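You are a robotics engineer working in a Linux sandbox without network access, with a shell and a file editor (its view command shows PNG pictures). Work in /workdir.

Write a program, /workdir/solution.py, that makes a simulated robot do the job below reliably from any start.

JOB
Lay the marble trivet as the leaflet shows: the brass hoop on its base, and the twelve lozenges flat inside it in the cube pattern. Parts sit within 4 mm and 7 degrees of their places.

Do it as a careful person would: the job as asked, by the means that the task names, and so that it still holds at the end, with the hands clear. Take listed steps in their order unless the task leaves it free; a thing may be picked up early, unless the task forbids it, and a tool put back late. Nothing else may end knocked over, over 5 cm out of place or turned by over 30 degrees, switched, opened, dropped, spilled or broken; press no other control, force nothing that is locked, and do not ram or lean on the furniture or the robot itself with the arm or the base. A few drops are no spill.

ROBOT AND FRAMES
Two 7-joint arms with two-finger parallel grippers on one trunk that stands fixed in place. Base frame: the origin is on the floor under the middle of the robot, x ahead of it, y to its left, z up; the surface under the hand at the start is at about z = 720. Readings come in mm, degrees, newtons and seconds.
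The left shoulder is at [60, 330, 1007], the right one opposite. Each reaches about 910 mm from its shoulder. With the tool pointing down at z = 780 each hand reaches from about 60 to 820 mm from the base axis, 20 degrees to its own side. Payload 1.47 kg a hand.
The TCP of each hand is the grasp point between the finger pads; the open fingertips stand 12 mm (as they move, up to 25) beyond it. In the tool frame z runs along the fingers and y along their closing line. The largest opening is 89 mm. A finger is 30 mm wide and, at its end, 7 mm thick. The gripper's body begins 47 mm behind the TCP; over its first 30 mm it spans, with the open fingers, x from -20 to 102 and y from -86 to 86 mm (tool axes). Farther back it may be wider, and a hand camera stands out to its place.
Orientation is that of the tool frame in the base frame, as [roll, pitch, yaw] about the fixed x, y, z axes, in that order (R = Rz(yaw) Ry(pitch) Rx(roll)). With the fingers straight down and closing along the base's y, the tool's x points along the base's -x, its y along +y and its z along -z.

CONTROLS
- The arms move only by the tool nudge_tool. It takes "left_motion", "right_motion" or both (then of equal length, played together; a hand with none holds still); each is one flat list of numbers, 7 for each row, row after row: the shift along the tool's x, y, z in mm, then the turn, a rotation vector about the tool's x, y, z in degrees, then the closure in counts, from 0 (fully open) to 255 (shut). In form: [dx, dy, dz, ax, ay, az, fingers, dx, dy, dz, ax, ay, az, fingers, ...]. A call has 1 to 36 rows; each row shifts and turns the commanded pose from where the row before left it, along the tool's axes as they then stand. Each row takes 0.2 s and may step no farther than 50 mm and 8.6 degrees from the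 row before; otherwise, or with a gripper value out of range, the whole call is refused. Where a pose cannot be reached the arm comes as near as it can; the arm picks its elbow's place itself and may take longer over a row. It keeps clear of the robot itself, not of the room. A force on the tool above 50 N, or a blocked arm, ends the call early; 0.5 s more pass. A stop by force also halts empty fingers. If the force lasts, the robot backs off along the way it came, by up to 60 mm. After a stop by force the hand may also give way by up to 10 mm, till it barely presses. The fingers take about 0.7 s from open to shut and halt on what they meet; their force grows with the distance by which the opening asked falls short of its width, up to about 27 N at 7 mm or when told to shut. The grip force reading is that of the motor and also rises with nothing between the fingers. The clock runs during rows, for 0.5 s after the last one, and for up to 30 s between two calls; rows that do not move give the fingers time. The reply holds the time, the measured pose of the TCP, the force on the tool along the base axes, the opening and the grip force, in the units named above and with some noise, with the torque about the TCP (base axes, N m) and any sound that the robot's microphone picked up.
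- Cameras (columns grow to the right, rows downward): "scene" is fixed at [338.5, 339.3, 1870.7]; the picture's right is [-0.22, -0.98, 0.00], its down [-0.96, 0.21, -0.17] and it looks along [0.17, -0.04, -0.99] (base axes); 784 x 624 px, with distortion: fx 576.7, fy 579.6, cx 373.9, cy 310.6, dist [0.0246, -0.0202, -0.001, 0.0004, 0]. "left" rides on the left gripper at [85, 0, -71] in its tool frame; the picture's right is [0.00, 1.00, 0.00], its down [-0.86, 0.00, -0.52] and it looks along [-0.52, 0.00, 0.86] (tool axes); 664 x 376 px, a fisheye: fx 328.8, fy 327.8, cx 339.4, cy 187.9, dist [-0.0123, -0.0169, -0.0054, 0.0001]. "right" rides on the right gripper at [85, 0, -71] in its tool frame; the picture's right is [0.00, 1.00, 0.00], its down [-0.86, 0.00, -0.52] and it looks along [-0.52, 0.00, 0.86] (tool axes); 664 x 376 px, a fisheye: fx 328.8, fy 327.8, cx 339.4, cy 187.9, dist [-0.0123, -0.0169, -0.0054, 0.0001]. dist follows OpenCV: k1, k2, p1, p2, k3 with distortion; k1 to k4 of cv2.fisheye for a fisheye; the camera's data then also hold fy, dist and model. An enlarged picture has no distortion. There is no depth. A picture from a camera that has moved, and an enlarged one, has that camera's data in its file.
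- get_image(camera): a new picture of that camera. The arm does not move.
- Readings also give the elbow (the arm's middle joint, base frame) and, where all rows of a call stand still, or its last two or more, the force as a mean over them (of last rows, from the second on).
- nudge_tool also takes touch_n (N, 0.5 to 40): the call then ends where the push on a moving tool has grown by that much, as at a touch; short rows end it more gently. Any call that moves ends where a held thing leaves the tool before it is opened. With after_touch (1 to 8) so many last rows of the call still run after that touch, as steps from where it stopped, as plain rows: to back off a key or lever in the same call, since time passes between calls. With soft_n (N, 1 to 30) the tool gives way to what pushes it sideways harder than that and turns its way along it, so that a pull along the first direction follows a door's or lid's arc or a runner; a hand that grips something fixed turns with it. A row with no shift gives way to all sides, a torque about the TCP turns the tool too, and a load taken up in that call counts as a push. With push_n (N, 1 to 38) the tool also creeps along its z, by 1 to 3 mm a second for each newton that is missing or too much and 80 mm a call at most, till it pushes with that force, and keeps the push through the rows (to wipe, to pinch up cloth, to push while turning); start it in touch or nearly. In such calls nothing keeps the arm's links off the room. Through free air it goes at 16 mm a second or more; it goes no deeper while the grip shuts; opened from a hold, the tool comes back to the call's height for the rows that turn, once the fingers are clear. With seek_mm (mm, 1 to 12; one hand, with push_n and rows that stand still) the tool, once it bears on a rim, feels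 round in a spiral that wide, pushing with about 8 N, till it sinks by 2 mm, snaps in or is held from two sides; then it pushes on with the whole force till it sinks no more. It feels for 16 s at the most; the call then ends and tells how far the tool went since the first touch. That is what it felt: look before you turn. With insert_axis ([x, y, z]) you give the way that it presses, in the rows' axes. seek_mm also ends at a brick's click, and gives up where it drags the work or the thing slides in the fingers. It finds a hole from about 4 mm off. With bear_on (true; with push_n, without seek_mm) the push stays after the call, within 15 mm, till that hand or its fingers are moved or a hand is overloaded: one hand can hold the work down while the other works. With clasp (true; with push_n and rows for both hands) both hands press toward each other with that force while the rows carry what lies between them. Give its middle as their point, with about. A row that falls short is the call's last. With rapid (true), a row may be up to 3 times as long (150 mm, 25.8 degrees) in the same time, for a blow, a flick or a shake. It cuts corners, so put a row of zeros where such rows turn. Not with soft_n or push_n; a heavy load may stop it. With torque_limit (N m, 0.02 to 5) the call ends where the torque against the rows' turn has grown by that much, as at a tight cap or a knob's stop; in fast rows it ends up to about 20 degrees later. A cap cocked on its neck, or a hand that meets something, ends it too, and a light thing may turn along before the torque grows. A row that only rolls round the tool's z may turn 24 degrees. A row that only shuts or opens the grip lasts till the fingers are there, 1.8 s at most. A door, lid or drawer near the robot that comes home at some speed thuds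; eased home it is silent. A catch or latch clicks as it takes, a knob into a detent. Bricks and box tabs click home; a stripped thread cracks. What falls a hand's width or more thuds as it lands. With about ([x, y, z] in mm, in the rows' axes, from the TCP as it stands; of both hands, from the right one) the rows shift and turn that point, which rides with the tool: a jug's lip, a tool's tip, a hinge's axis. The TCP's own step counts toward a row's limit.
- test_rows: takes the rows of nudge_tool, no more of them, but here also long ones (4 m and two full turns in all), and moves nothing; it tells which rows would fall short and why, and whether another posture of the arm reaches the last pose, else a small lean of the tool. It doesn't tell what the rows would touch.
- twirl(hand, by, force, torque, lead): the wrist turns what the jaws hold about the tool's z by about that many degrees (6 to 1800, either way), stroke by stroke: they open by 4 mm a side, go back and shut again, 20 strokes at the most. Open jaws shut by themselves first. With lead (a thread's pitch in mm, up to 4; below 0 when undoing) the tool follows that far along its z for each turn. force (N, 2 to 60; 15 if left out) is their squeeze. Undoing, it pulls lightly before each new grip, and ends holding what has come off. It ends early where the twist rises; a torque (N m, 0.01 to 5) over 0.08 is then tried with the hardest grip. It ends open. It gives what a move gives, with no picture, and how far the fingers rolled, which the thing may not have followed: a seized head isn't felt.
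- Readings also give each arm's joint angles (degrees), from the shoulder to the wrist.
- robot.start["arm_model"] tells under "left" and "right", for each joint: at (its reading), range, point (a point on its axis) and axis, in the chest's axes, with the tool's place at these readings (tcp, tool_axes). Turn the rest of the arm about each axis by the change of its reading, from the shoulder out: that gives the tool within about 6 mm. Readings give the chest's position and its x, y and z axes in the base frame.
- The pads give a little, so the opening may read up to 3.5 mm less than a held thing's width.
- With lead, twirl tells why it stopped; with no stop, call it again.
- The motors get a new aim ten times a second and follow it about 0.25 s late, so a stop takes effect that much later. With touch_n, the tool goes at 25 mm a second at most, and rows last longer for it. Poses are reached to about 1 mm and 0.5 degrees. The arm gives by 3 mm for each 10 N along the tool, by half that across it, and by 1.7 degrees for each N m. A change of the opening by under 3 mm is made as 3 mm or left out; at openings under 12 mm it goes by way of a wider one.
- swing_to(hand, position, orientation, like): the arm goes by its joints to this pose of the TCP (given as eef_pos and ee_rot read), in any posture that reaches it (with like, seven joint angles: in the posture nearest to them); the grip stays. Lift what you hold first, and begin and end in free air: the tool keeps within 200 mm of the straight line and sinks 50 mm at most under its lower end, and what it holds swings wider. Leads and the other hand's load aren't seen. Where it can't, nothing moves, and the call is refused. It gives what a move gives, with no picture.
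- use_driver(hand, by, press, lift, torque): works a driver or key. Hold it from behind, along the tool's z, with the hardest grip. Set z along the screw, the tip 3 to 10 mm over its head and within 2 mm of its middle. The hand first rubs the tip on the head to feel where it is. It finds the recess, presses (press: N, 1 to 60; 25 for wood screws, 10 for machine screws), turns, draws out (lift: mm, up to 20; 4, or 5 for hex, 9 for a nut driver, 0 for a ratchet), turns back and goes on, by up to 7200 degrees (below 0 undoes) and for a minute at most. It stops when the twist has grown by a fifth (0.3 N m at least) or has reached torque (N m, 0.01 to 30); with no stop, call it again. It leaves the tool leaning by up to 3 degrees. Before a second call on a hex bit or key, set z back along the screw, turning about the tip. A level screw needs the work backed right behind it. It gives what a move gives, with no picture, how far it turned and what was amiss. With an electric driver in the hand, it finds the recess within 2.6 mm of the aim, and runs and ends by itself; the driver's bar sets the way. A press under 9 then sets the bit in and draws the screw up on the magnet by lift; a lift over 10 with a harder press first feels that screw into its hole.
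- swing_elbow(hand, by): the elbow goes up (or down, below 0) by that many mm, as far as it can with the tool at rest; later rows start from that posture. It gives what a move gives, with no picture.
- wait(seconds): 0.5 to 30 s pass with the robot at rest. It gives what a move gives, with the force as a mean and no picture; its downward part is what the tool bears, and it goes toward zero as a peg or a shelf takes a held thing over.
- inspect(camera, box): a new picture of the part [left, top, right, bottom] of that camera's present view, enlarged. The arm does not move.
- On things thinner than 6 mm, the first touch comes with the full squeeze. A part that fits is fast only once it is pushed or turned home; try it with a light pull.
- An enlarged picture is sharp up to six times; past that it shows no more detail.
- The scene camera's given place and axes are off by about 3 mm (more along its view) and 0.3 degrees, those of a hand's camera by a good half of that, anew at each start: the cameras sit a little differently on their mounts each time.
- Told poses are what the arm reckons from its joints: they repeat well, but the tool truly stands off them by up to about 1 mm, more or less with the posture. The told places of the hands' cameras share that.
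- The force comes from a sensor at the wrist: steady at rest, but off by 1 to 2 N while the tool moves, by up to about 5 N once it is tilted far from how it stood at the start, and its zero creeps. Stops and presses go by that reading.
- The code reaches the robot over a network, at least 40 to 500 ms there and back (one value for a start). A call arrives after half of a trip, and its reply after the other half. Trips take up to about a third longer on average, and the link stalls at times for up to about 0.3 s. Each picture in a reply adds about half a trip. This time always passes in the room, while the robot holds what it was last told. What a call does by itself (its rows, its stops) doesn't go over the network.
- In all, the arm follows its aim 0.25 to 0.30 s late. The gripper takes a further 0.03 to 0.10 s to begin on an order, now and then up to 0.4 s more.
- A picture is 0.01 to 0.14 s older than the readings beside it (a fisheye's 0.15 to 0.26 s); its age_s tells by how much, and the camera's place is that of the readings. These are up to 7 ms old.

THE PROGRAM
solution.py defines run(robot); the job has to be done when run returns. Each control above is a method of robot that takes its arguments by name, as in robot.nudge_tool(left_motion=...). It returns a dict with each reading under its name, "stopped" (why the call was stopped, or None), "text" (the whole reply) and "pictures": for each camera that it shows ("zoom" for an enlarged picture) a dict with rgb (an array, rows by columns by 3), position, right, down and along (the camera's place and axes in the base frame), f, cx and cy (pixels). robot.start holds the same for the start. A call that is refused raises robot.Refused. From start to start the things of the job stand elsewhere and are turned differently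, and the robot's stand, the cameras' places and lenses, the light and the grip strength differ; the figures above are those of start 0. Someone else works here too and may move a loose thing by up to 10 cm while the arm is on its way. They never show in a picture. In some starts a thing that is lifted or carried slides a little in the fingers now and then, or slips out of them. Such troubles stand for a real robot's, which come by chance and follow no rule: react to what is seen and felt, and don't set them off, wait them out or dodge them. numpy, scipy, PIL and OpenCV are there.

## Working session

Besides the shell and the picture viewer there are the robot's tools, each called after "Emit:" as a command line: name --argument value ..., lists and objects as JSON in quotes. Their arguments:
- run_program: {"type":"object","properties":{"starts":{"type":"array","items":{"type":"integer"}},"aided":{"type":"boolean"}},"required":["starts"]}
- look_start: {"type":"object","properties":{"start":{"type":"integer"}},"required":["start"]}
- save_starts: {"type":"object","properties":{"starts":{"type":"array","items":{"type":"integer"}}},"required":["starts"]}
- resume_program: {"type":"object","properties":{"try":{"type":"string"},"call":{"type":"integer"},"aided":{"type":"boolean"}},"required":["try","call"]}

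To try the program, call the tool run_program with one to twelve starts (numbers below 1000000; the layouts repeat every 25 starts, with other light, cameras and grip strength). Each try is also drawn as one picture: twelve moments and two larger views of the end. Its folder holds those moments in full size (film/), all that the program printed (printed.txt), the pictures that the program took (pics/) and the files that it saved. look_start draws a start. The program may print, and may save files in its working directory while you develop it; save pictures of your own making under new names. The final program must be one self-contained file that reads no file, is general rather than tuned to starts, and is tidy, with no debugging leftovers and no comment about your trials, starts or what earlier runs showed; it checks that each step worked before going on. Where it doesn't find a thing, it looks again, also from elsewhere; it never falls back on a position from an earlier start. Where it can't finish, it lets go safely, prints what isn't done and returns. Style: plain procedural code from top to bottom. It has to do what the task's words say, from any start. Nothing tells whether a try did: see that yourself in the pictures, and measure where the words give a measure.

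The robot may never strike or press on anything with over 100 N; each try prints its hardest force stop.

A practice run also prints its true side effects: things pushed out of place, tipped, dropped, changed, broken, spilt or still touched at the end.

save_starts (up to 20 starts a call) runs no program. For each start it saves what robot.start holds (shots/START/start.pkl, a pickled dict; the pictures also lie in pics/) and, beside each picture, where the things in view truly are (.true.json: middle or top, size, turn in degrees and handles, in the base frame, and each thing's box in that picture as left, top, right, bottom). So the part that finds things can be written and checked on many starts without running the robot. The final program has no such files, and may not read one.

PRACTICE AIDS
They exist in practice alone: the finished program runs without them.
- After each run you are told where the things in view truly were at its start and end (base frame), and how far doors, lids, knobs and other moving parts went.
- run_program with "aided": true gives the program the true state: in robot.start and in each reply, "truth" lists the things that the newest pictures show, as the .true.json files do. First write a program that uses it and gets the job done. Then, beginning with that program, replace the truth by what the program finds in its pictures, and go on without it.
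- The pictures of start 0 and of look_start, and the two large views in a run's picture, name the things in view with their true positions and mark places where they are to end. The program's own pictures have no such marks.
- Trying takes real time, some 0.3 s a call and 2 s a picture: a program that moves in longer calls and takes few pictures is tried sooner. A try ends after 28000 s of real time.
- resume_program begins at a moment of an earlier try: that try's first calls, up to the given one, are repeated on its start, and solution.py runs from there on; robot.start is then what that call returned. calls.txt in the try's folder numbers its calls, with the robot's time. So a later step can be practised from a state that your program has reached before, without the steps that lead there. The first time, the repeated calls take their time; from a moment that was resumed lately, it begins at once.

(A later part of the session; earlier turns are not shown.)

```bash
cd /workdir; mkdir -p src; cat > src/a_head.py <<'E'
"""Lay the marble trivet: the hoop on the base, then the white, green and black lozenges.

The left arm does the work. Its camera maps the table, measures each part before it is
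taken, measures it again in the fingers together with the trivet, and checks it once laid.
Poses are 4 x 4 matrices in the base frame (mm); a part's origin is the middle of its foot.
"""
import cv2
import numpy as np
from scipy.optimize import least_squares
from scipy.spatial.transform import Rotation

# The parts. Widths are taken from the middle to a side.
TILE_HALF, TILE_HIGH, TILE_BEVEL = 16.96, 10.0, 0.6
HOOP_INNER, HOOP_OUTER, HOOP_HIGH = 69.63, 72.63, 13.0
BASE_STEP, BASE_OUTER, BASE_LEDGE, BASE_HIGH = 69.1, 74.5, 7.0, 12.0
LEAFLET_HALF, LEAFLET_HIGH, LEAFLET_LEAN = 212.0, 265.0, 30.0

# The leaflet's steps in order: colour, place (to the right, away from the reader), long axis.
ROW = 20 * np.sqrt(3)
CELLS = [("white", -60, 0, 90), ("white", 60, 0, 90),
         ("white", 0, ROW, 90), ("white", 0, -ROW, 90),
         ("green", -30, 1.5 * ROW, 30), ("green", 30, -1.5 * ROW, 30),
         ("green", 30, 0.5 * ROW, 30), ("green", -30, -0.5 * ROW, 30),
         ("black", -30, 0.5 * ROW, 150), ("black", 30, -0.5 * ROW, 150),
         ("black", 30, 1.5 * ROW, 150), ("black", -30, -1.5 * ROW, 150)]

# The hand.
FULL_GAP = 88.8
CAMERA_AT = np.array([85.0, 0.0, -71.0])
CAMERA_AXES = np.array([[0, 1, 0], [-0.856, 0, -0.517], [-0.517, 0, 0.856]])

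state = {}


class Setback(Exception):
    """A step did not work out; the caller looks again and retries."""


# ---------------------------------------------------------------- geometry

def frame(x, y, z, yaw=0.0):
    pose = np.eye(4)
    pose[:3, :3] = Rotation.from_euler("z", yaw, degrees=True).as_matrix()
    pose[:3, 3] = x, y, z
    return pose


def moved(pose, shift=(0, 0, 0), turn=(0, 0, 0)):
    """The pose shifted along, and turned on the spot about, the base axes."""
    out = pose.copy()
    out[:3, :3] = Rotation.from_rotvec(turn, degrees=True).as_matrix() @ pose[:3, :3]
    out[:3, 3] += shift
    return out


def raised(pose, by):
    return moved(pose, (0, 0, by))


def at_height(pose, z):
    return raised(pose, z - pose[2, 3])


def apply(pose, points):
    return np.asarray(points, float) @ pose[:3, :3].T + pose[:3, 3]


def seen_from(origin, pose):
    return np.linalg.inv(origin) @ pose


def yaw_of(pose):
    return np.degrees(np.arctan2(pose[1, 0], pose[0, 0]))


def tilt_of(pose):
    return np.degrees(np.arccos(min(1.0, abs(pose[2, 2]))))


def turn_between(a, b):
    return Rotation.from_matrix(b[:3, :3] @ a[:3, :3].T).as_rotvec(degrees=True)


def apart(a, b):
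    """Distance between two poses, seen from above."""
    return np.linalg.norm(a[:2, 3] - b[:2, 3])


def wrap(angle, period=360):
    return (angle + period / 2) % period - period / 2


def heading(angle):
    return np.array([np.cos(np.radians(angle)), np.sin(np.radians(angle)), 0.0])


def rhombus(half):
    return half * np.array([[2, 0], [0, 2 / np.sqrt(3)], [-2, 0], [0, -2 / np.sqrt(3)]])


def hexagon(half):
    return half * 2 / np.sqrt(3) * np.array([heading(60 * k)[:2] for k in range(6)])


def rectangle(x0, x1, y0, y1):
    return np.array([[x0, y0], [x1, y0], [x1, y1], [x0, y1]], float)


def outline(pose, polygon, z=0.0):
    return apply(pose, np.c_[polygon, np.full(len(polygon), z)])


def side_normals(polygon):
    sides = np.roll(polygon, -1, axis=0) - polygon
    return sides[:, ::-1] * [1, -1] / np.linalg.norm(sides, axis=1, keepdims=True)


def gap_between(a, b):
    """Gap between two convex outlines seen from above; negative where they overlap."""
    a, b = a[:, :2], b[:, :2]
    axes = np.vstack([side_normals(a), side_normals(b)]).T
    a, b = a @ axes, b @ axes
    return np.maximum(a.min(0) - b.max(0), b.min(0) - a.max(0)).max()


E
cat > src/b_arm.py <<'E'
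# ---------------------------------------------------------------- the arm

def tool_pose(point, azimuth, tilt=0.0):
    """Fingers down, the camera's side toward the azimuth, the fingers tilted toward it."""
    pose = frame(*point, azimuth)
    pose[:3, :3] = pose[:3, :3] @ Rotation.from_euler("XY", [180, tilt], degrees=True).as_matrix()
    return pose


def finger_length(gap):
    """How far the fingertips stand beyond the TCP; they swing on an arc."""
    return np.sqrt(57.0 ** 2 - (gap / 2 - 8) ** 2) - 32.0


def call(control, **arguments):
    state["reading"] = getattr(state["robot"], control)(**arguments)
    return state["reading"]


def measured(hand="left"):
    pose = frame(*state["reading"][hand + "_eef_pos"])
    pose[:3, :3] = Rotation.from_euler("xyz", state["reading"][hand + "_ee_rot"],
                                       degrees=True).as_matrix()
    return pose


def finger_gap():
    return state["reading"]["left_finger_gap"]


def forward_kinematics(joints):
    """The tool's pose and a point on each joint axis."""
    model = state["robot"].start["arm_model"]["left"]
    axes = np.array(model["axis"]) / np.linalg.norm(model["axis"], axis=1, keepdims=True)
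    turns = Rotation.from_rotvec(axes * (np.asarray(joints) - model["at"])[:, None], degrees=True)
    chain, points = frame(*state["robot"].start["chest position"]), []
    for turn, point in zip(turns.as_matrix(), np.array(model["point"])):
        points.append(apply(chain, point))
        link = np.eye(4)
        link[:3, :3], link[:3, 3] = turn, point - turn @ point
        chain = chain @ link
    tool = np.eye(4)
    tool[:3, :3], tool[:3, 3] = np.transpose(model["tool_axes"]), model["tcp"]
    return chain @ tool, np.array(points)


def bearing(pose):
    """Direction from the left shoulder to the pose."""
    x, y = pose[:2, 3] - state["shoulder"][:2]
    return np.degrees(np.arctan2(y, x))


def distance_out(pose):
    return np.linalg.norm(pose[:2, 3] - state["shoulder"][:2])


def wrist_turn(pose):
    """The camera side's azimuth from the bearing, cut open where the last joint can't pass."""
    azimuth = np.degrees(np.arctan2(pose[0, 1], -pose[1, 1]))
    return wrap(azimuth - bearing(pose) - 30) + 30


def elbow_error(points, pose):
    """Degrees by which the elbow is off its wanted lean to the right, away from the room's side."""
    along = points[5] - points[0]
    right = np.cross(along, [0, 0, 1])
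    up = np.cross(right, along) / np.linalg.norm(along)
    elbow = points[3] - points[0]
    wanted = np.clip(38 + 0.6 * bearing(pose), 12, 60)
    return np.degrees(np.arctan2(elbow @ right, elbow @ up)) - wanted


def posture(pose):
    """Joint angles for the pose, always of one family and clear of the limits; None if none."""
    low, high = np.array(state["robot"].start["arm_model"]["left"]["range"]).T + [[8], [-8]]
    low[[1, 3, 4]], high[2] = (5, 38, -60), 40

    def error(joints):
        tool, points = forward_kinematics(joints)
        return np.r_[tool[:3, 3] - pose[:3, 3], 5 * turn_between(pose, tool),
                     0.02 * elbow_error(points, pose)]

    guess = [45 - bearing(pose), 50, -50, 90, 40, 60, wrist_turn(pose) - 30]
    found = least_squares(error, np.clip(guess, low + 1, high - 1), bounds=(low, high), max_nfev=40)
    return found.x if np.linalg.norm(found.fun[:6]) < 0.5 else None


def swing(pose):
    """Go by the joints to the wanted posture. Only for free air and poses near the present one."""
    joints = posture(pose)
    if joints is None:
        raise Setback("a pose is out of reach")
    angles = Rotation.from_matrix(pose[:3, :3]).as_euler("xyz", degrees=True)
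    reply = call("swing_to", hand="left", position=pose[:3, 3].tolist(),
                 orientation=angles.tolist(), like=joints.tolist())
    state["aim"] = measured() if reply["stopped"] else pose
    if reply["stopped"]:
        raise Setback(reply["stopped"])


def row_between(a, b, gap):
    step = seen_from(a, b)
    counts = round(255 * (1 - gap / FULL_GAP))
    turn = Rotation.from_matrix(step[:3, :3]).as_rotvec(degrees=True)
    return [*step[:3, 3].tolist(), *turn.tolist(), counts]


def straight_path(start, goal, step):
    """Poses along the straight line, turning the way round that the wrist allows."""
    spin = wrist_turn(goal) + bearing(goal) - wrist_turn(start) - bearing(start)
    lean = turn_between(moved(start, turn=(0, 0, spin)), goal)
    lean = Rotation.from_euler("z", -spin, degrees=True).apply(lean)
    shift = goal[:3, 3] - start[:3, 3]
    count = int(max(np.linalg.norm(shift) / step, np.hypot(spin, np.linalg.norm(lean)) / 7.5)) + 1
    return [moved(moved(start, shift * k, lean * k), turn=(0, 0, spin * k))
            for k in np.arange(1, count + 1) / count]


def glide(goal, step=40.0, touch=None):
    """Move the left tool straight to the goal. True if a touch ended the move early."""
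    path = straight_path(state["aim"], goal, step)
    options = {"touch_n": touch} if touch else {}
    for first in range(0, len(path), 36):
        poses = [state["aim"]] + path[first:first + 36]
        rows = sum((row_between(a, b, state["gap"]) for a, b in zip(poses, poses[1:])), [])
        stopped = call("nudge_tool", left_motion=rows, **options)["stopped"]
        state["aim"] = poses[-1]
        if stopped and touch and "as was asked" in stopped:
            line = poses[-1][:3, 3] - poses[0][:3, 3]
            done = line @ (measured()[:3, 3] - poses[0][:3, 3]) / (line @ line)
            state["aim"] = moved(goal, poses[0][:3, 3] + done * line - goal[:3, 3])
            return True
        if stopped:
            state["aim"] = measured()
            raise Setback(stopped)
    return False


def set_fingers(gap):
    state["gap"] = gap
    call("nudge_tool", left_motion=row_between(state["aim"], state["aim"], gap) * 3)


def keep_posture():
    """In free air: put the elbow back, and the tool, if either has strayed."""
    aim, now = state["aim"], measured()
    points = forward_kinematics(state["reading"]["left_joint angles"])[1]
    if (abs(elbow_error(points, aim)) > 18 or np.linalg.norm(now[:3, 3] - aim[:3, 3]) > 1.5
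            or np.linalg.norm(turn_between(now, aim)) > 0.8):
        swing(aim)


def travel(goal, height, step=40.0):
    """Up to the height, across in stages, and down to the goal."""
    height = max(height, goal[2, 3])
    if state["aim"][2, 3] < height - 1:
        glide(at_height(state["aim"], height), step / 2)
    start, over = state["aim"], at_height(goal, height)
    stages = int(apart(start, over) / 260) + 1
    path = straight_path(start, over, step)
    for stage in range(1, stages + 1):
        glide(path[len(path) * stage // stages - 1], step)
        keep_posture()
    if height > goal[2, 3] + 0.5:
        glide(goal, step / 2)


def get_ready():
    """Park the right arm beside the table and bring the left one into its working posture."""
    shoulder = state["shoulder"] * [1, -1, 1]
    start = measured("right")
    x, y = start[:2, 3] - shoulder[:2]
    spin = min(0.0, -12 - np.degrees(np.arctan2(y, x)))
    poses = [frame(*shoulder, spin * k) @ seen_from(frame(*shoulder), start)
             for k in np.linspace(0, 1, 16)]
    call("nudge_tool", right_motion=sum((row_between(a, b, FULL_GAP)
                                         for a, b in zip(poses, poses[1:])), []))
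    ready = tool_pose(state["shoulder"] + [450, -170, -20], 140)
    glide(ready)
    swing(ready)


E
cat > dev/exp.py <<'E'
def run(robot):
    state.update(robot=robot, reading=robot.start, gap=FULL_GAP, table=720.0)
    state["shoulder"] = forward_kinematics(robot.start["left_joint angles"])[1][0]
    state["aim"] = measured()
    get_ready()
    print(state['reading']['right_eef_pos'],state['reading']['right_elbow'],state['reading']['time_s'])
    for x,y,az in [(520,130,95),(540,400,90),(500,330,170),(520,500,-70)]:
        travel(tool_pose((x,y,980),az),980)
        robot.wait(seconds=.5)
        robot.get_image(camera='left')
        r=state['reading'];print(r['left_joint angles'],r['left_elbow'],r['time_s'])
E
cat src/a_head.py src/b_arm.py dev/exp.py > solution.py
```

```text
(no output)
```

Emit:
run_program --starts '[0,3,6,10,14]'

```text
start 0: the program crashed; ended at 34 s after 17 calls; force stops 0; side effects: none; picture: runs/010_start0/film.png
truly, at the start (base frame, mm): brass hoop middle [416.0, 569.0, 726.0], turned 109.0 degrees; marble lozenge middle [654.0, -98.0, 725.0], turned -159.0 degrees; marble lozenge middle [500.0, 91.0, 725.0], turned 40.0 degrees; marble lozenge middle [825.0, -52.0, 725.0], turned 25.0 degrees; marble lozenge middle [484.0, 198.0, 725.0], turned 87.0 degrees; marble lozenge middle [599.0, 179.0, 725.0], turned 11.0 degrees; marble lozenge middle [747.0, 503.0, 725.0], turned -76.0 degrees; marble lozenge middle [608.0, -7.0, 725.0], turned -14.0 degrees; marble lozenge middle [735.0, 241.0, 725.0], turned -38.0 degrees; marble lozenge middle [715.0, 120.0, 725.0], turned -71.0 degrees; marble lozenge middle [598.0, 664.0, 725.0], turned -65.0 degrees; marble lozenge middle [595.0, 98.0, 725.0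], turned -89.0 degrees; marble lozenge middle [723.0, 13.0, 725.0], turned -172.0 degrees; trivet base middle [605.0, 330.0, 726.0], turned -90.0 degrees
truly, at the end (base frame, mm): brass hoop middle [416.0, 569.0, 726.0], turned 109.0 degrees; marble lozenge middle [654.0, -98.0, 725.0], turned -159.0 degrees; marble lozenge middle [500.0, 91.0, 725.0], turned 40.0 degrees; marble lozenge middle [825.0, -52.0, 725.0], turned 25.0 degrees; marble lozenge middle [484.0, 198.0, 725.0], turned 87.0 degrees; marble lozenge middle [599.0, 179.0, 725.0], turned 11.0 degrees; marble lozenge middle [747.0, 503.0, 725.0], turned -76.0 degrees; marble lozenge middle [608.0, -7.0, 725.0], turned -14.0 degrees; marble lozenge middle [735.0, 241.0, 725.0], turned -38.0 degrees; marble lozenge middle [715.0, 120.0, 725.0], turned -71.0 degrees; marble lozenge middle [598.0, 664.0, 725.0], turned -65.0 degrees; marble lozenge middle [595.0, 98.0, 725.0], turned -89.0 degrees; marble lozenge middle [723.0, 13.0, 725.0], turned -172.0 degrees; trivet base middle [605.0, 330.0, 726.0], turned -90.0 degrees; leaflet middle [895.0, 310.0, 853.0], turned -90.0 degrees
[553.4, -434.9, 958.0] [148.0, -344.1, 1290.9] 10.8
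[90.7, 17.8, -74.6, 107.2, 18.2, 69.2, 105.1] [108.9, 226.9, 1282.0] 12.9
[69.1, 36.1, -93.9, 109.4, 37.1, 76.7, 54.1] [170.1, 190.0, 1245.9] 19.6
[93.9, 31.6, -106.3, 119.8, 32.0, 72.9, 144.5] [100.9, 186.1, 1264.0] 25.3
Traceback (most recent call last):
  File "solution.py", line 315, in run
    travel(tool_pose((x,y,980),az),980)
    ~~~~~~^^^^^^^^^^^^^^^^^^^^^^^^^^^^^
  File "solution.py", line 287, in travel
    glide(path[len(path) * stage // stages - 1], step)
    ~~~~~^^^^^^^^^^^^^^^^^^^^^^^^^^^^^^^^^^^^^^^^^^^^^
  File "solution.py", line 260, in glide
    raise Setback(stopped)
<run_path>.Setback: stopped in row 32 (left hand): the arm was blocked (forearm on something outside); the commanded pose is now the measured one

start 3: the program crashed; ended at 33 s after 17 calls; force stops 0; side effects: none; picture: runs/010_start3/film.png
truly, at the start (base frame, mm): brass hoop middle [454.0, 556.0, 726.0], turned 141.0 degrees; marble lozenge middle [654.0, -105.0, 725.0], turned 178.0 degrees; marble lozenge middle [469.0, 279.0, 725.0], turned 152.0 degrees; marble lozenge middle [780.0, 30.0, 725.0], turned 97.0 degrees; marble lozenge middle [580.0, 136.0, 725.0], turned -121.0 degrees; marble lozenge middle [349.0, 265.0, 725.0], turned 3.0 degrees; marble lozenge middle [849.0, 656.0, 725.0], turned -110.0 degrees; marble lozenge middle [516.0, -32.0, 725.0], turned -76.0 degrees; marble lozenge middle [621.0, 505.0, 725.0], turned 168.0 degrees; marble lozenge middle [656.0, 145.0, 725.0], turned -83.0 degrees; marble lozenge middle [690.0, 618.0, 725.0], turned 56.0 degrees; marble lozenge middle [751.0, 337.0, 725.0], turned 80.0 degrees; marble lozenge middle [306.0, 86.0, 725.0], turned 130.0 degrees; trivet base middle [605.0, 330.0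, 726.0], turned -90.0 degrees
truly, at the end (base frame, mm): brass hoop middle [454.0, 556.0, 726.0], turned 141.0 degrees; marble lozenge middle [654.0, -105.0, 725.0], turned 178.0 degrees; marble lozenge middle [469.0, 279.0, 725.0], turned 152.0 degrees; marble lozenge middle [780.0, 30.0, 725.0], turned 97.0 degrees; marble lozenge middle [580.0, 136.0, 725.0], turned -121.0 degrees; marble lozenge middle [349.0, 265.0, 725.0], turned 3.0 degrees; marble lozenge middle [849.0, 656.0, 725.0], turned -110.0 degrees; marble lozenge middle [516.0, -32.0, 725.0], turned -76.0 degrees; marble lozenge middle [621.0, 505.0, 725.0], turned 168.0 degrees; marble lozenge middle [656.0, 145.0, 725.0], turned -83.0 degrees; marble lozenge middle [690.0, 618.0, 725.0], turned 56.0 degrees; marble lozenge middle [751.0, 337.0, 725.0], turned 80.0 degrees; marble lozenge middle [306.0, 86.0, 725.0], turned 130.0 degrees; trivet base middle [605.0, 330.0, 726.0], turned -90.0 degrees; leaflet middle [889.0, 310.0, 853.0], turned -90.0 degrees
[586.2, -442.1, 964.2] [177.9, -342.9, 1279.9] 9.5
[90.7, 17.9, -74.6, 107.2, 18.3, 69.1, 105.1] [109.0, 225.9, 1282.0] 11.4
[69.0, 36.2, -94.1, 109.5, 37.3, 76.8, 54.2] [170.0, 190.1, 1245.9] 18.3
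[93.8, 31.8, -106.3, 119.5, 31.9, 73.2, 144.7] [100.9, 185.1, 1264.2] 24.1
Traceback (most recent call last):
  File "solution.py", line 315, in run
    travel(tool_pose((x,y,980),az),980)
    ~~~~~~^^^^^^^^^^^^^^^^^^^^^^^^^^^^^
  File "solution.py", line 287, in travel
    glide(path[len(path) * stage // stages - 1], step)
    ~~~~~^^^^^^^^^^^^^^^^^^^^^^^^^^^^^^^^^^^^^^^^^^^^^
  File "solution.py", line 260, in glide
    raise Setback(stopped)
<run_path>.Setback: stopped in row 31 (left hand): the arm was blocked (forearm on something outside); the commanded pose is now the measured one

start 6: the program crashed; ended at 32 s after 17 calls; force stops 0; side effects: none; picture: runs/010_start6/film.png
truly, at the start (base frame, mm): brass hoop middle [593.0, 676.0, 726.0], turned -132.0 degrees; marble lozenge middle [605.0, 83.0, 725.0], turned -88.0 degrees; marble lozenge middle [610.0, -32.0, 725.0], turned -159.0 degrees; marble lozenge middle [754.0, 129.0, 725.0], turned 87.0 degrees; marble lozenge middle [491.0, 181.0, 725.0], turned -72.0 degrees; marble lozenge middle [428.0, 291.0, 725.0], turned -48.0 degrees; marble lozenge middle [411.0, 380.0, 725.0], turned 174.0 degrees; marble lozenge middle [724.0, -114.0, 725.0], turned 154.0 degrees; marble lozenge middle [523.0, 479.0, 725.0], turned 33.0 degrees; marble lozenge middle [680.0, 95.0, 725.0], turned -25.0 degrees; marble lozenge middle [860.0, 584.0, 725.0], turned 108.0 degrees; marble lozenge middle [735.0, 271.0, 725.0], turned 122.0 degrees; marble lozenge middle [377.0, 55.0, 725.0], turned 86.0 degrees; trivet base middle [605.0, 330.0, 726.0], turned -90.0 degrees
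truly, at the end (base frame, mm): brass hoop middle [593.0, 676.0, 726.0], turned -132.0 degrees; marble lozenge middle [605.0, 83.0, 725.0], turned -88.0 degrees; marble lozenge middle [610.0, -32.0, 725.0], turned -159.0 degrees; marble lozenge middle [754.0, 129.0, 725.0], turned 87.0 degrees; marble lozenge middle [491.0, 181.0, 725.0], turned -72.0 degrees; marble lozenge middle [428.0, 291.0, 725.0], turned -48.0 degrees; marble lozenge middle [411.0, 380.0, 725.0], turned 174.0 degrees; marble lozenge middle [724.0, -114.0, 725.0], turned 154.0 degrees; marble lozenge middle [523.0, 479.0, 725.0], turned 33.0 degrees; marble lozenge middle [680.0, 95.0, 725.0], turned -25.0 degrees; marble lozenge middle [860.0, 584.0, 725.0], turned 108.0 degrees; marble lozenge middle [735.0, 271.0, 725.0], turned 122.0 degrees; marble lozenge middle [377.0, 55.0, 725.0], turned 86.0 degrees; trivet base middle [605.0, 330.0, 726.0], turned -90.0 degrees; leaflet middle [893.0, 288.0, 853.0], turned -90.0 degrees
[443.2, -447.2, 1049.1] [63.1, -252.0, 1294.0] 10.2
[90.5, 17.9, -74.3, 107.2, 18.3, 69.1, 104.8] [110.1, 226.1, 1281.0] 12.1
[69.0, 36.1, -93.9, 109.4, 37.1, 76.8, 54.3] [170.0, 190.0, 1246.1] 18.3
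[91.5, 35.4, -106.0, 119.2, 35.5, 75.2, 141.9] [105.8, 171.0, 1254.0] 23.6
Traceback (most recent call last):
  File "solution.py", line 315, in run
    travel(tool_pose((x,y,980),az),980)
    ~~~~~~^^^^^^^^^^^^^^^^^^^^^^^^^^^^^
  File "solution.py", line 287, in travel
    glide(path[len(path) * stage // stages - 1], step)
    ~~~~~^^^^^^^^^^^^^^^^^^^^^^^^^^^^^^^^^^^^^^^^^^^^^
  File "solution.py", line 260, in glide
    raise Setback(stopped)
<run_path>.Setback: stopped in row 31 (left hand): the arm was blocked (forearm on something outside); the commanded pose is now the measured one

start 10: the program crashed; ended at 32 s after 17 calls; force stops 0; side effects: none; picture: runs/010_start10/film.png
truly, at the start (base frame, mm): brass hoop middle [461.0, 591.0, 726.0], turned 18.0 degrees; marble lozenge middle [787.0, -28.0, 725.0], turned -136.0 degrees; marble lozenge middle [571.0, 104.0, 725.0], turned -113.0 degrees; marble lozenge middle [380.0, -12.0, 725.0], turned -118.0 degrees; marble lozenge middle [454.0, 420.0, 725.0], turned -17.0 degrees; marble lozenge middle [700.0, 189.0, 725.0], turned -5.0 degrees; marble lozenge middle [732.0, 473.0, 725.0], turned -68.0 degrees; marble lozenge middle [608.0, -19.0, 725.0], turned -56.0 degrees; marble lozenge middle [732.0, 318.0, 725.0], turned -65.0 degrees; marble lozenge middle [704.0, 19.0, 725.0], turned -97.0 degrees; marble lozenge middle [640.0, 503.0, 725.0], turned 173.0 degrees; marble lozenge middle [368.0, 338.0, 725.0], turned -110.0 degrees; marble lozenge middle [523.0, -4.0, 725.0], turned -88.0 degrees; trivet base middle [605.0, 330.0, 726.0], turned -90.0 degrees
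truly, at the end (base frame, mm): brass hoop middle [461.0, 591.0, 726.0], turned 18.0 degrees; marble lozenge middle [787.0, -28.0, 725.0], turned -136.0 degrees; marble lozenge middle [571.0, 104.0, 725.0], turned -113.0 degrees; marble lozenge middle [380.0, -12.0, 725.0], turned -118.0 degrees; marble lozenge middle [454.0, 420.0, 725.0], turned -17.0 degrees; marble lozenge middle [700.0, 189.0, 725.0], turned -5.0 degrees; marble lozenge middle [732.0, 473.0, 725.0], turned -68.0 degrees; marble lozenge middle [608.0, -19.0, 725.0], turned -56.0 degrees; marble lozenge middle [732.0, 318.0, 725.0], turned -65.0 degrees; marble lozenge middle [704.0, 19.0, 725.0], turned -97.0 degrees; marble lozenge middle [640.0, 503.0, 725.0], turned 173.0 degrees; marble lozenge middle [368.0, 338.0, 725.0], turned -110.0 degrees; marble lozenge middle [523.0, -4.0, 725.0], turned -88.0 degrees; trivet base middle [605.0, 330.0, 726.0], turned -90.0 degrees; leaflet middle [889.0, 310.0, 853.0], turned -90.0 degrees
[576.5, -440.1, 996.0] [163.0, -344.0, 1286.0] 9.7
[90.8, 17.5, -74.7, 107.5, 18.3, 68.8, 105.0] [109.2, 227.9, 1282.0] 11.7
[69.4, 36.1, -94.3, 109.8, 37.2, 76.4, 54.0] [169.0, 190.2, 1246.0] 18.1
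[94.0, 31.9, -106.4, 119.8, 32.1, 73.0, 144.6] [100.1, 184.9, 1264.1] 23.5
Traceback (most recent call last):
  File "solution.py", line 315, in run
    travel(tool_pose((x,y,980),az),980)
    ~~~~~~^^^^^^^^^^^^^^^^^^^^^^^^^^^^^
  File "solution.py", line 287, in travel
    glide(path[len(path) * stage // stages - 1], step)
    ~~~~~^^^^^^^^^^^^^^^^^^^^^^^^^^^^^^^^^^^^^^^^^^^^^
  File "solution.py", line 260, in glide
    raise Setback(stopped)
<run_path>.Setback: stopped in row 32 (left hand): the arm was blocked (forearm on something outside); the commanded pose is now the measured one

start 14: the program ran to its end; ended at 35 s after 20 calls; force stops 0; side effects: none; picture: runs/010_start14/film.png
truly, at the start (base frame, mm): brass hoop middle [568.0, 625.0, 726.0], turned 137.0 degrees; marble lozenge middle [393.0, 147.0, 725.0], turned -80.0 degrees; marble lozenge middle [534.0, 445.0, 725.0], turned -104.0 degrees; marble lozenge middle [744.0, 125.0, 725.0], turned 95.0 degrees; marble lozenge middle [600.0, 234.0, 725.0], turned -29.0 degrees; marble lozenge middle [482.0, 348.0, 725.0], turned 78.0 degrees; marble lozenge middle [798.0, 451.0, 725.0], turned -74.0 degrees; marble lozenge middle [447.0, -29.0, 725.0], turned 101.0 degrees; marble lozenge middle [800.0, 739.0, 725.0], turned 82.0 degrees; marble lozenge middle [633.0, 0.0, 725.0], turned -39.0 degrees; marble lozenge middle [747.0, 609.0, 725.0], turned -20.0 degrees; marble lozenge middle [771.0, 220.0, 725.0], turned 179.0 degrees; marble lozenge middle [526.0, 133.0, 725.0], turned -164.0 degrees; trivet base middle [655.0, 380.0, 726.0], turned -90.0 degrees
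truly, at the end (base frame, mm): brass hoop middle [568.0, 625.0, 726.0], turned 137.0 degrees; marble lozenge middle [393.0, 147.0, 725.0], turned -80.0 degrees; marble lozenge middle [534.0, 445.0, 725.0], turned -104.0 degrees; marble lozenge middle [744.0, 125.0, 725.0], turned 95.0 degrees; marble lozenge middle [600.0, 234.0, 725.0], turned -29.0 degrees; marble lozenge middle [482.0, 348.0, 725.0], turned 78.0 degrees; marble lozenge middle [798.0, 451.0, 725.0], turned -74.0 degrees; marble lozenge middle [447.0, -29.0, 725.0], turned 101.0 degrees; marble lozenge middle [800.0, 739.0, 725.0], turned 82.0 degrees; marble lozenge middle [633.0, 0.0, 725.0], turned -39.0 degrees; marble lozenge middle [747.0, 609.0, 725.0], turned -20.0 degrees; marble lozenge middle [771.0, 220.0, 725.0], turned 179.0 degrees; marble lozenge middle [526.0, 133.0, 725.0], turned -164.0 degrees; trivet base middle [655.0, 380.0, 726.0], turned -90.0 degrees
[539.8, -432.3, 1056.9] [122.9, -339.1, 1298.0] 10.3
[91.0, 17.6, -74.8, 107.4, 18.0, 68.8, 105.4] [109.0, 228.2, 1281.9] 12.2
[69.1, 36.2, -94.2, 109.5, 37.2, 76.8, 54.3] [169.1, 189.9, 1246.0] 18.4
[94.0, 31.3, -106.3, 119.6, 31.5, 72.9, 144.7] [100.1, 187.0, 1265.2] 23.8
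[55.5, 35.2, -92.1, 108.5, 36.4, 76.2, -117.1] [198.0, 222.1, 1248.0] 34.1
```

```bash
cd /workdir; ls; ls src dev runs | head -80; cat src/a_head.py
```

```text
dev
pics
runs
shots
solution.py
src
start0
dev:
a.png
b.png
cam.py
exp.py
lib0.py
m0.png
m12.png
m18.png
m6.png
mont.py
summ.py
t1.py
t2.py
t3.py
vis.py

runs:
002_start1
004_start1
004_start3
005_start0
006_start0
007_start0
008_start0
009_start3
010_start0
010_start10
010_start14
010_start3
010_start6

src:
a_head.py
b_arm.py
"""Lay the marble trivet: the hoop on the base, then the white, green and black lozenges.

The left arm does the work. Its camera maps the table, measures each part before it is
taken, measures it again in the fingers together with the trivet, and checks it once laid.
Poses are 4 x 4 matrices in the base frame (mm); a part's origin is the middle of its foot.
"""
import cv2
import numpy as np
from scipy.optimize import least_squares
from scipy.spatial.transform import Rotation

# The parts. Widths are taken from the middle to a side.
TILE_HALF, TILE_HIGH, TILE_BEVEL = 16.96, 10.0, 0.6
HOOP_INNER, HOOP_OUTER, HOOP_HIGH = 69.63, 72.63, 13.0
BASE_STEP, BASE_OUTER, BASE_LEDGE, BASE_HIGH = 69.1, 74.5, 7.0, 12.0
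LEAFLET_HALF, LEAFLET_HIGH, LEAFLET_LEAN = 212.0, 265.0, 30.0

# The leaflet's steps in order: colour, place (to the right, away from the reader), long axis.
ROW = 20 * np.sqrt(3)
CELLS = [("white", -60, 0, 90), ("white", 60, 0, 90),
         ("white", 0, ROW, 90), ("white", 0, -ROW, 90),
         ("green", -30, 1.5 * ROW, 30), ("green", 30, -1.5 * ROW, 30),
         ("green", 30, 0.5 * ROW, 30), ("green", -30, -0.5 * ROW, 30),
         ("black", -30, 0.5 * ROW, 150), ("black", 30, -0.5 * ROW, 150),
         ("black", 30, 1.5 * ROW, 150), ("black", -30, -1.5 * ROW, 150)]

# The hand.
FULL_GAP = 88.8
CAMERA_AT = np.array([85.0, 0.0, -71.0])
CAMERA_AXES = np.array([[0, 1, 0], [-0.856, 0, -0.517], [-0.517, 0, 0.856]])

state = {}


class Setback(Exception):
    """A step did not work out; the caller looks again and retries."""


# ---------------------------------------------------------------- geometry

def frame(x, y, z, yaw=0.0):
    pose = np.eye(4)
    pose[:3, :3] = Rotation.from_euler("z", yaw, degrees=True).as_matrix()
    pose[:3, 3] = x, y, z
    return pose


def moved(pose, shift=(0, 0, 0), turn=(0, 0, 0)):
    """The pose shifted along, and turned on the spot about, the base axes."""
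    out = pose.copy()
    out[:3, :3] = Rotation.from_rotvec(turn, degrees=True).as_matrix() @ pose[:3, :3]
    out[:3, 3] += shift
    return out


def raised(pose, by):
    return moved(pose, (0, 0, by))


def at_height(pose, z):
    return raised(pose, z - pose[2, 3])


def apply(pose, points):
    return np.asarray(points, float) @ pose[:3, :3].T + pose[:3, 3]


def seen_from(origin, pose):
    return np.linalg.inv(origin) @ pose


def yaw_of(pose):
    return np.degrees(np.arctan2(pose[1, 0], pose[0, 0]))


def tilt_of(pose):
    return np.degrees(np.arccos(min(1.0, abs(pose[2, 2]))))


def turn_between(a, b):
    return Rotation.from_matrix(b[:3, :3] @ a[:3, :3].T).as_rotvec(degrees=True)


def apart(a, b):
    """Distance between two poses, seen from above."""
    return np.linalg.norm(a[:2, 3] - b[:2, 3])


def wrap(angle, period=360):
    return (angle + period / 2) % period - period / 2


def heading(angle):
    return np.array([np.cos(np.radians(angle)), np.sin(np.radians(angle)), 0.0])


def rhombus(half):
    return half * np.array([[2, 0], [0, 2 / np.sqrt(3)], [-2, 0], [0, -2 / np.sqrt(3)]])


def hexagon(half):
    return half * 2 / np.sqrt(3) * np.array([heading(60 * k)[:2] for k in range(6)])


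def rectangle(x0, x1, y0, y1):
    return np.array([[x0, y0], [x1, y0], [x1, y1], [x0, y1]], float)


def outline(pose, polygon, z=0.0):
    return apply(pose, np.c_[polygon, np.full(len(polygon), z)])


def side_normals(polygon):
    sides = np.roll(polygon, -1, axis=0) - polygon
    return sides[:, ::-1] * [1, -1] / np.linalg.norm(sides, axis=1, keepdims=True)


def gap_between(a, b):
    """Gap between two convex outlines seen from above; negative where they overlap."""
    a, b = a[:, :2], b[:, :2]
    axes = np.vstack([side_normals(a), side_normals(b)]).T
    a, b = a @ axes, b @ axes
    return np.maximum(a.min(0) - b.max(0), b.min(0) - a.max(0)).max()
```

```bash
cd /workdir; cat src/b_arm.py; cat dev/exp.py
```

```text
# ---------------------------------------------------------------- the arm

def tool_pose(point, azimuth, tilt=0.0):
    """Fingers down, the camera's side toward the azimuth, the fingers tilted toward it."""
    pose = frame(*point, azimuth)
    pose[:3, :3] = pose[:3, :3] @ Rotation.from_euler("XY", [180, tilt], degrees=True).as_matrix()
    return pose


def finger_length(gap):
    """How far the fingertips stand beyond the TCP; they swing on an arc."""
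    return np.sqrt(57.0 ** 2 - (gap / 2 - 8) ** 2) - 32.0


def call(control, **arguments):
    state["reading"] = getattr(state["robot"], control)(**arguments)
    return state["reading"]


def measured(hand="left"):
    pose = frame(*state["reading"][hand + "_eef_pos"])
    pose[:3, :3] = Rotation.from_euler("xyz", state["reading"][hand + "_ee_rot"],
                                       degrees=True).as_matrix()
    return pose


def finger_gap():
    return state["reading"]["left_finger_gap"]


def forward_kinematics(joints):
    """The tool's pose and a point on each joint axis."""
    model = state["robot"].start["arm_model"]["left"]
    axes = np.array(model["axis"]) / np.linalg.norm(model["axis"], axis=1, keepdims=True)
    turns = Rotation.from_rotvec(axes * (np.asarray(joints) - model["at"])[:, None], degrees=True)
    chain, points = frame(*state["robot"].start["chest position"]), []
    for turn, point in zip(turns.as_matrix(), np.array(model["point"])):
        points.append(apply(chain, point))
        link = np.eye(4)
        link[:3, :3], link[:3, 3] = turn, point - turn @ point
        chain = chain @ link
    tool = np.eye(4)
    tool[:3, :3], tool[:3, 3] = np.transpose(model["tool_axes"]), model["tcp"]
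    return chain @ tool, np.array(points)


def bearing(pose):
    """Direction from the left shoulder to the pose."""
    x, y = pose[:2, 3] - state["shoulder"][:2]
    return np.degrees(np.arctan2(y, x))


def distance_out(pose):
    return np.linalg.norm(pose[:2, 3] - state["shoulder"][:2])


def wrist_turn(pose):
    """The camera side's azimuth from the bearing, cut open where the last joint can't pass."""
    azimuth = np.degrees(np.arctan2(pose[0, 1], -pose[1, 1]))
    return wrap(azimuth - bearing(pose) - 30) + 30


def elbow_error(points, pose):
    """Degrees by which the elbow is off its wanted lean to the right, away from the room's side."""
    along = points[5] - points[0]
    right = np.cross(along, [0, 0, 1])
    up = np.cross(right, along) / np.linalg.norm(along)
    elbow = points[3] - points[0]
    wanted = np.clip(38 + 0.6 * bearing(pose), 12, 60)
    return np.degrees(np.arctan2(elbow @ right, elbow @ up)) - wanted


def posture(pose):
    """Joint angles for the pose, always of one family and clear of the limits; None if none."""
    low, high = np.array(state["robot"].start["arm_model"]["left"]["range"]).T + [[8], [-8]]
    low[[1, 3, 4]], high[2] = (5, 38, -60), 40

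    def error(joints):
        tool, points = forward_kinematics(joints)
        return np.r_[tool[:3, 3] - pose[:3, 3], 5 * turn_between(pose, tool),
                     0.02 * elbow_error(points, pose)]

    guess = [45 - bearing(pose), 50, -50, 90, 40, 60, wrist_turn(pose) - 30]
    found = least_squares(error, np.clip(guess, low + 1, high - 1), bounds=(low, high), max_nfev=40)
    return found.x if np.linalg.norm(found.fun[:6]) < 0.5 else None


def swing(pose):
    """Go by the joints to the wanted posture. Only for free air and poses near the present one."""
    joints = posture(pose)
    if joints is None:
        raise Setback("a pose is out of reach")
    angles = Rotation.from_matrix(pose[:3, :3]).as_euler("xyz", degrees=True)
    reply = call("swing_to", hand="left", position=pose[:3, 3].tolist(),
                 orientation=angles.tolist(), like=joints.tolist())
    state["aim"] = measured() if reply["stopped"] else pose
    if reply["stopped"]:
        raise Setback(reply["stopped"])


def row_between(a, b, gap):
    step = seen_from(a, b)
    counts = round(255 * (1 - gap / FULL_GAP))
    turn = Rotation.from_matrix(step[:3, :3]).as_rotvec(degrees=True)
    return [*step[:3, 3].tolist(), *turn.tolist(), counts]


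def straight_path(start, goal, step):
    """Poses along the straight line, turning the way round that the wrist allows."""
    spin = wrist_turn(goal) + bearing(goal) - wrist_turn(start) - bearing(start)
    lean = turn_between(moved(start, turn=(0, 0, spin)), goal)
    lean = Rotation.from_euler("z", -spin, degrees=True).apply(lean)
    shift = goal[:3, 3] - start[:3, 3]
    count = int(max(np.linalg.norm(shift) / step, np.hypot(spin, np.linalg.norm(lean)) / 7.5)) + 1
    return [moved(moved(start, shift * k, lean * k), turn=(0, 0, spin * k))
            for k in np.arange(1, count + 1) / count]


def glide(goal, step=40.0, touch=None):
    """Move the left tool straight to the goal. True if a touch ended the move early."""
    path = straight_path(state["aim"], goal, step)
    options = {"touch_n": touch} if touch else {}
    for first in range(0, len(path), 36):
        poses = [state["aim"]] + path[first:first + 36]
        rows = sum((row_between(a, b, state["gap"]) for a, b in zip(poses, poses[1:])), [])
        stopped = call("nudge_tool", left_motion=rows, **options)["stopped"]
        state["aim"] = poses[-1]
        if stopped and touch and "as was asked" in stopped:
            line = poses[-1][:3, 3] - poses[0][:3, 3]
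            done = line @ (measured()[:3, 3] - poses[0][:3, 3]) / (line @ line)
            state["aim"] = moved(goal, poses[0][:3, 3] + done * line - goal[:3, 3])
            return True
        if stopped:
            state["aim"] = measured()
            raise Setback(stopped)
    return False


def set_fingers(gap):
    state["gap"] = gap
    call("nudge_tool", left_motion=row_between(state["aim"], state["aim"], gap) * 3)


def keep_posture():
    """In free air: put the elbow back, and the tool, if either has strayed."""
    aim, now = state["aim"], measured()
    points = forward_kinematics(state["reading"]["left_joint angles"])[1]
    if (abs(elbow_error(points, aim)) > 18 or np.linalg.norm(now[:3, 3] - aim[:3, 3]) > 1.5
            or np.linalg.norm(turn_between(now, aim)) > 0.8):
        swing(aim)


def travel(goal, height, step=40.0):
    """Up to the height, across in stages, and down to the goal."""
    height = max(height, goal[2, 3])
    if state["aim"][2, 3] < height - 1:
        glide(at_height(state["aim"], height), step / 2)
    start, over = state["aim"], at_height(goal, height)
    stages = int(apart(start, over) / 260) + 1
    path = straight_path(start, over, step)
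    for stage in range(1, stages + 1):
        glide(path[len(path) * stage // stages - 1], step)
        keep_posture()
    if height > goal[2, 3] + 0.5:
        glide(goal, step / 2)


def get_ready():
    """Park the right arm beside the table and bring the left one into its working posture."""
    shoulder = state["shoulder"] * [1, -1, 1]
    start = measured("right")
    x, y = start[:2, 3] - shoulder[:2]
    spin = min(0.0, -12 - np.degrees(np.arctan2(y, x)))
    poses = [frame(*shoulder, spin * k) @ seen_from(frame(*shoulder), start)
             for k in np.linspace(0, 1, 16)]
    call("nudge_tool", right_motion=sum((row_between(a, b, FULL_GAP)
                                         for a, b in zip(poses, poses[1:])), []))
    ready = tool_pose(state["shoulder"] + [450, -170, -20], 140)
    glide(ready)
    swing(ready)


def run(robot):
    state.update(robot=robot, reading=robot.start, gap=FULL_GAP, table=720.0)
    state["shoulder"] = forward_kinematics(robot.start["left_joint angles"])[1][0]
    state["aim"] = measured()
    get_ready()
    print(state['reading']['right_eef_pos'],state['reading']['right_elbow'],state['reading']['time_s'])
    for x,y,az in [(520,130,95),(540,400,90),(500,330,170),(520,500,-70)]:
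        travel(tool_pose((x,y,980),az),980)
        robot.wait(seconds=.5)
        robot.get_image(camera='left')
        r=state['reading'];print(r['left_joint angles'],r['left_elbow'],r['time_s'])
```

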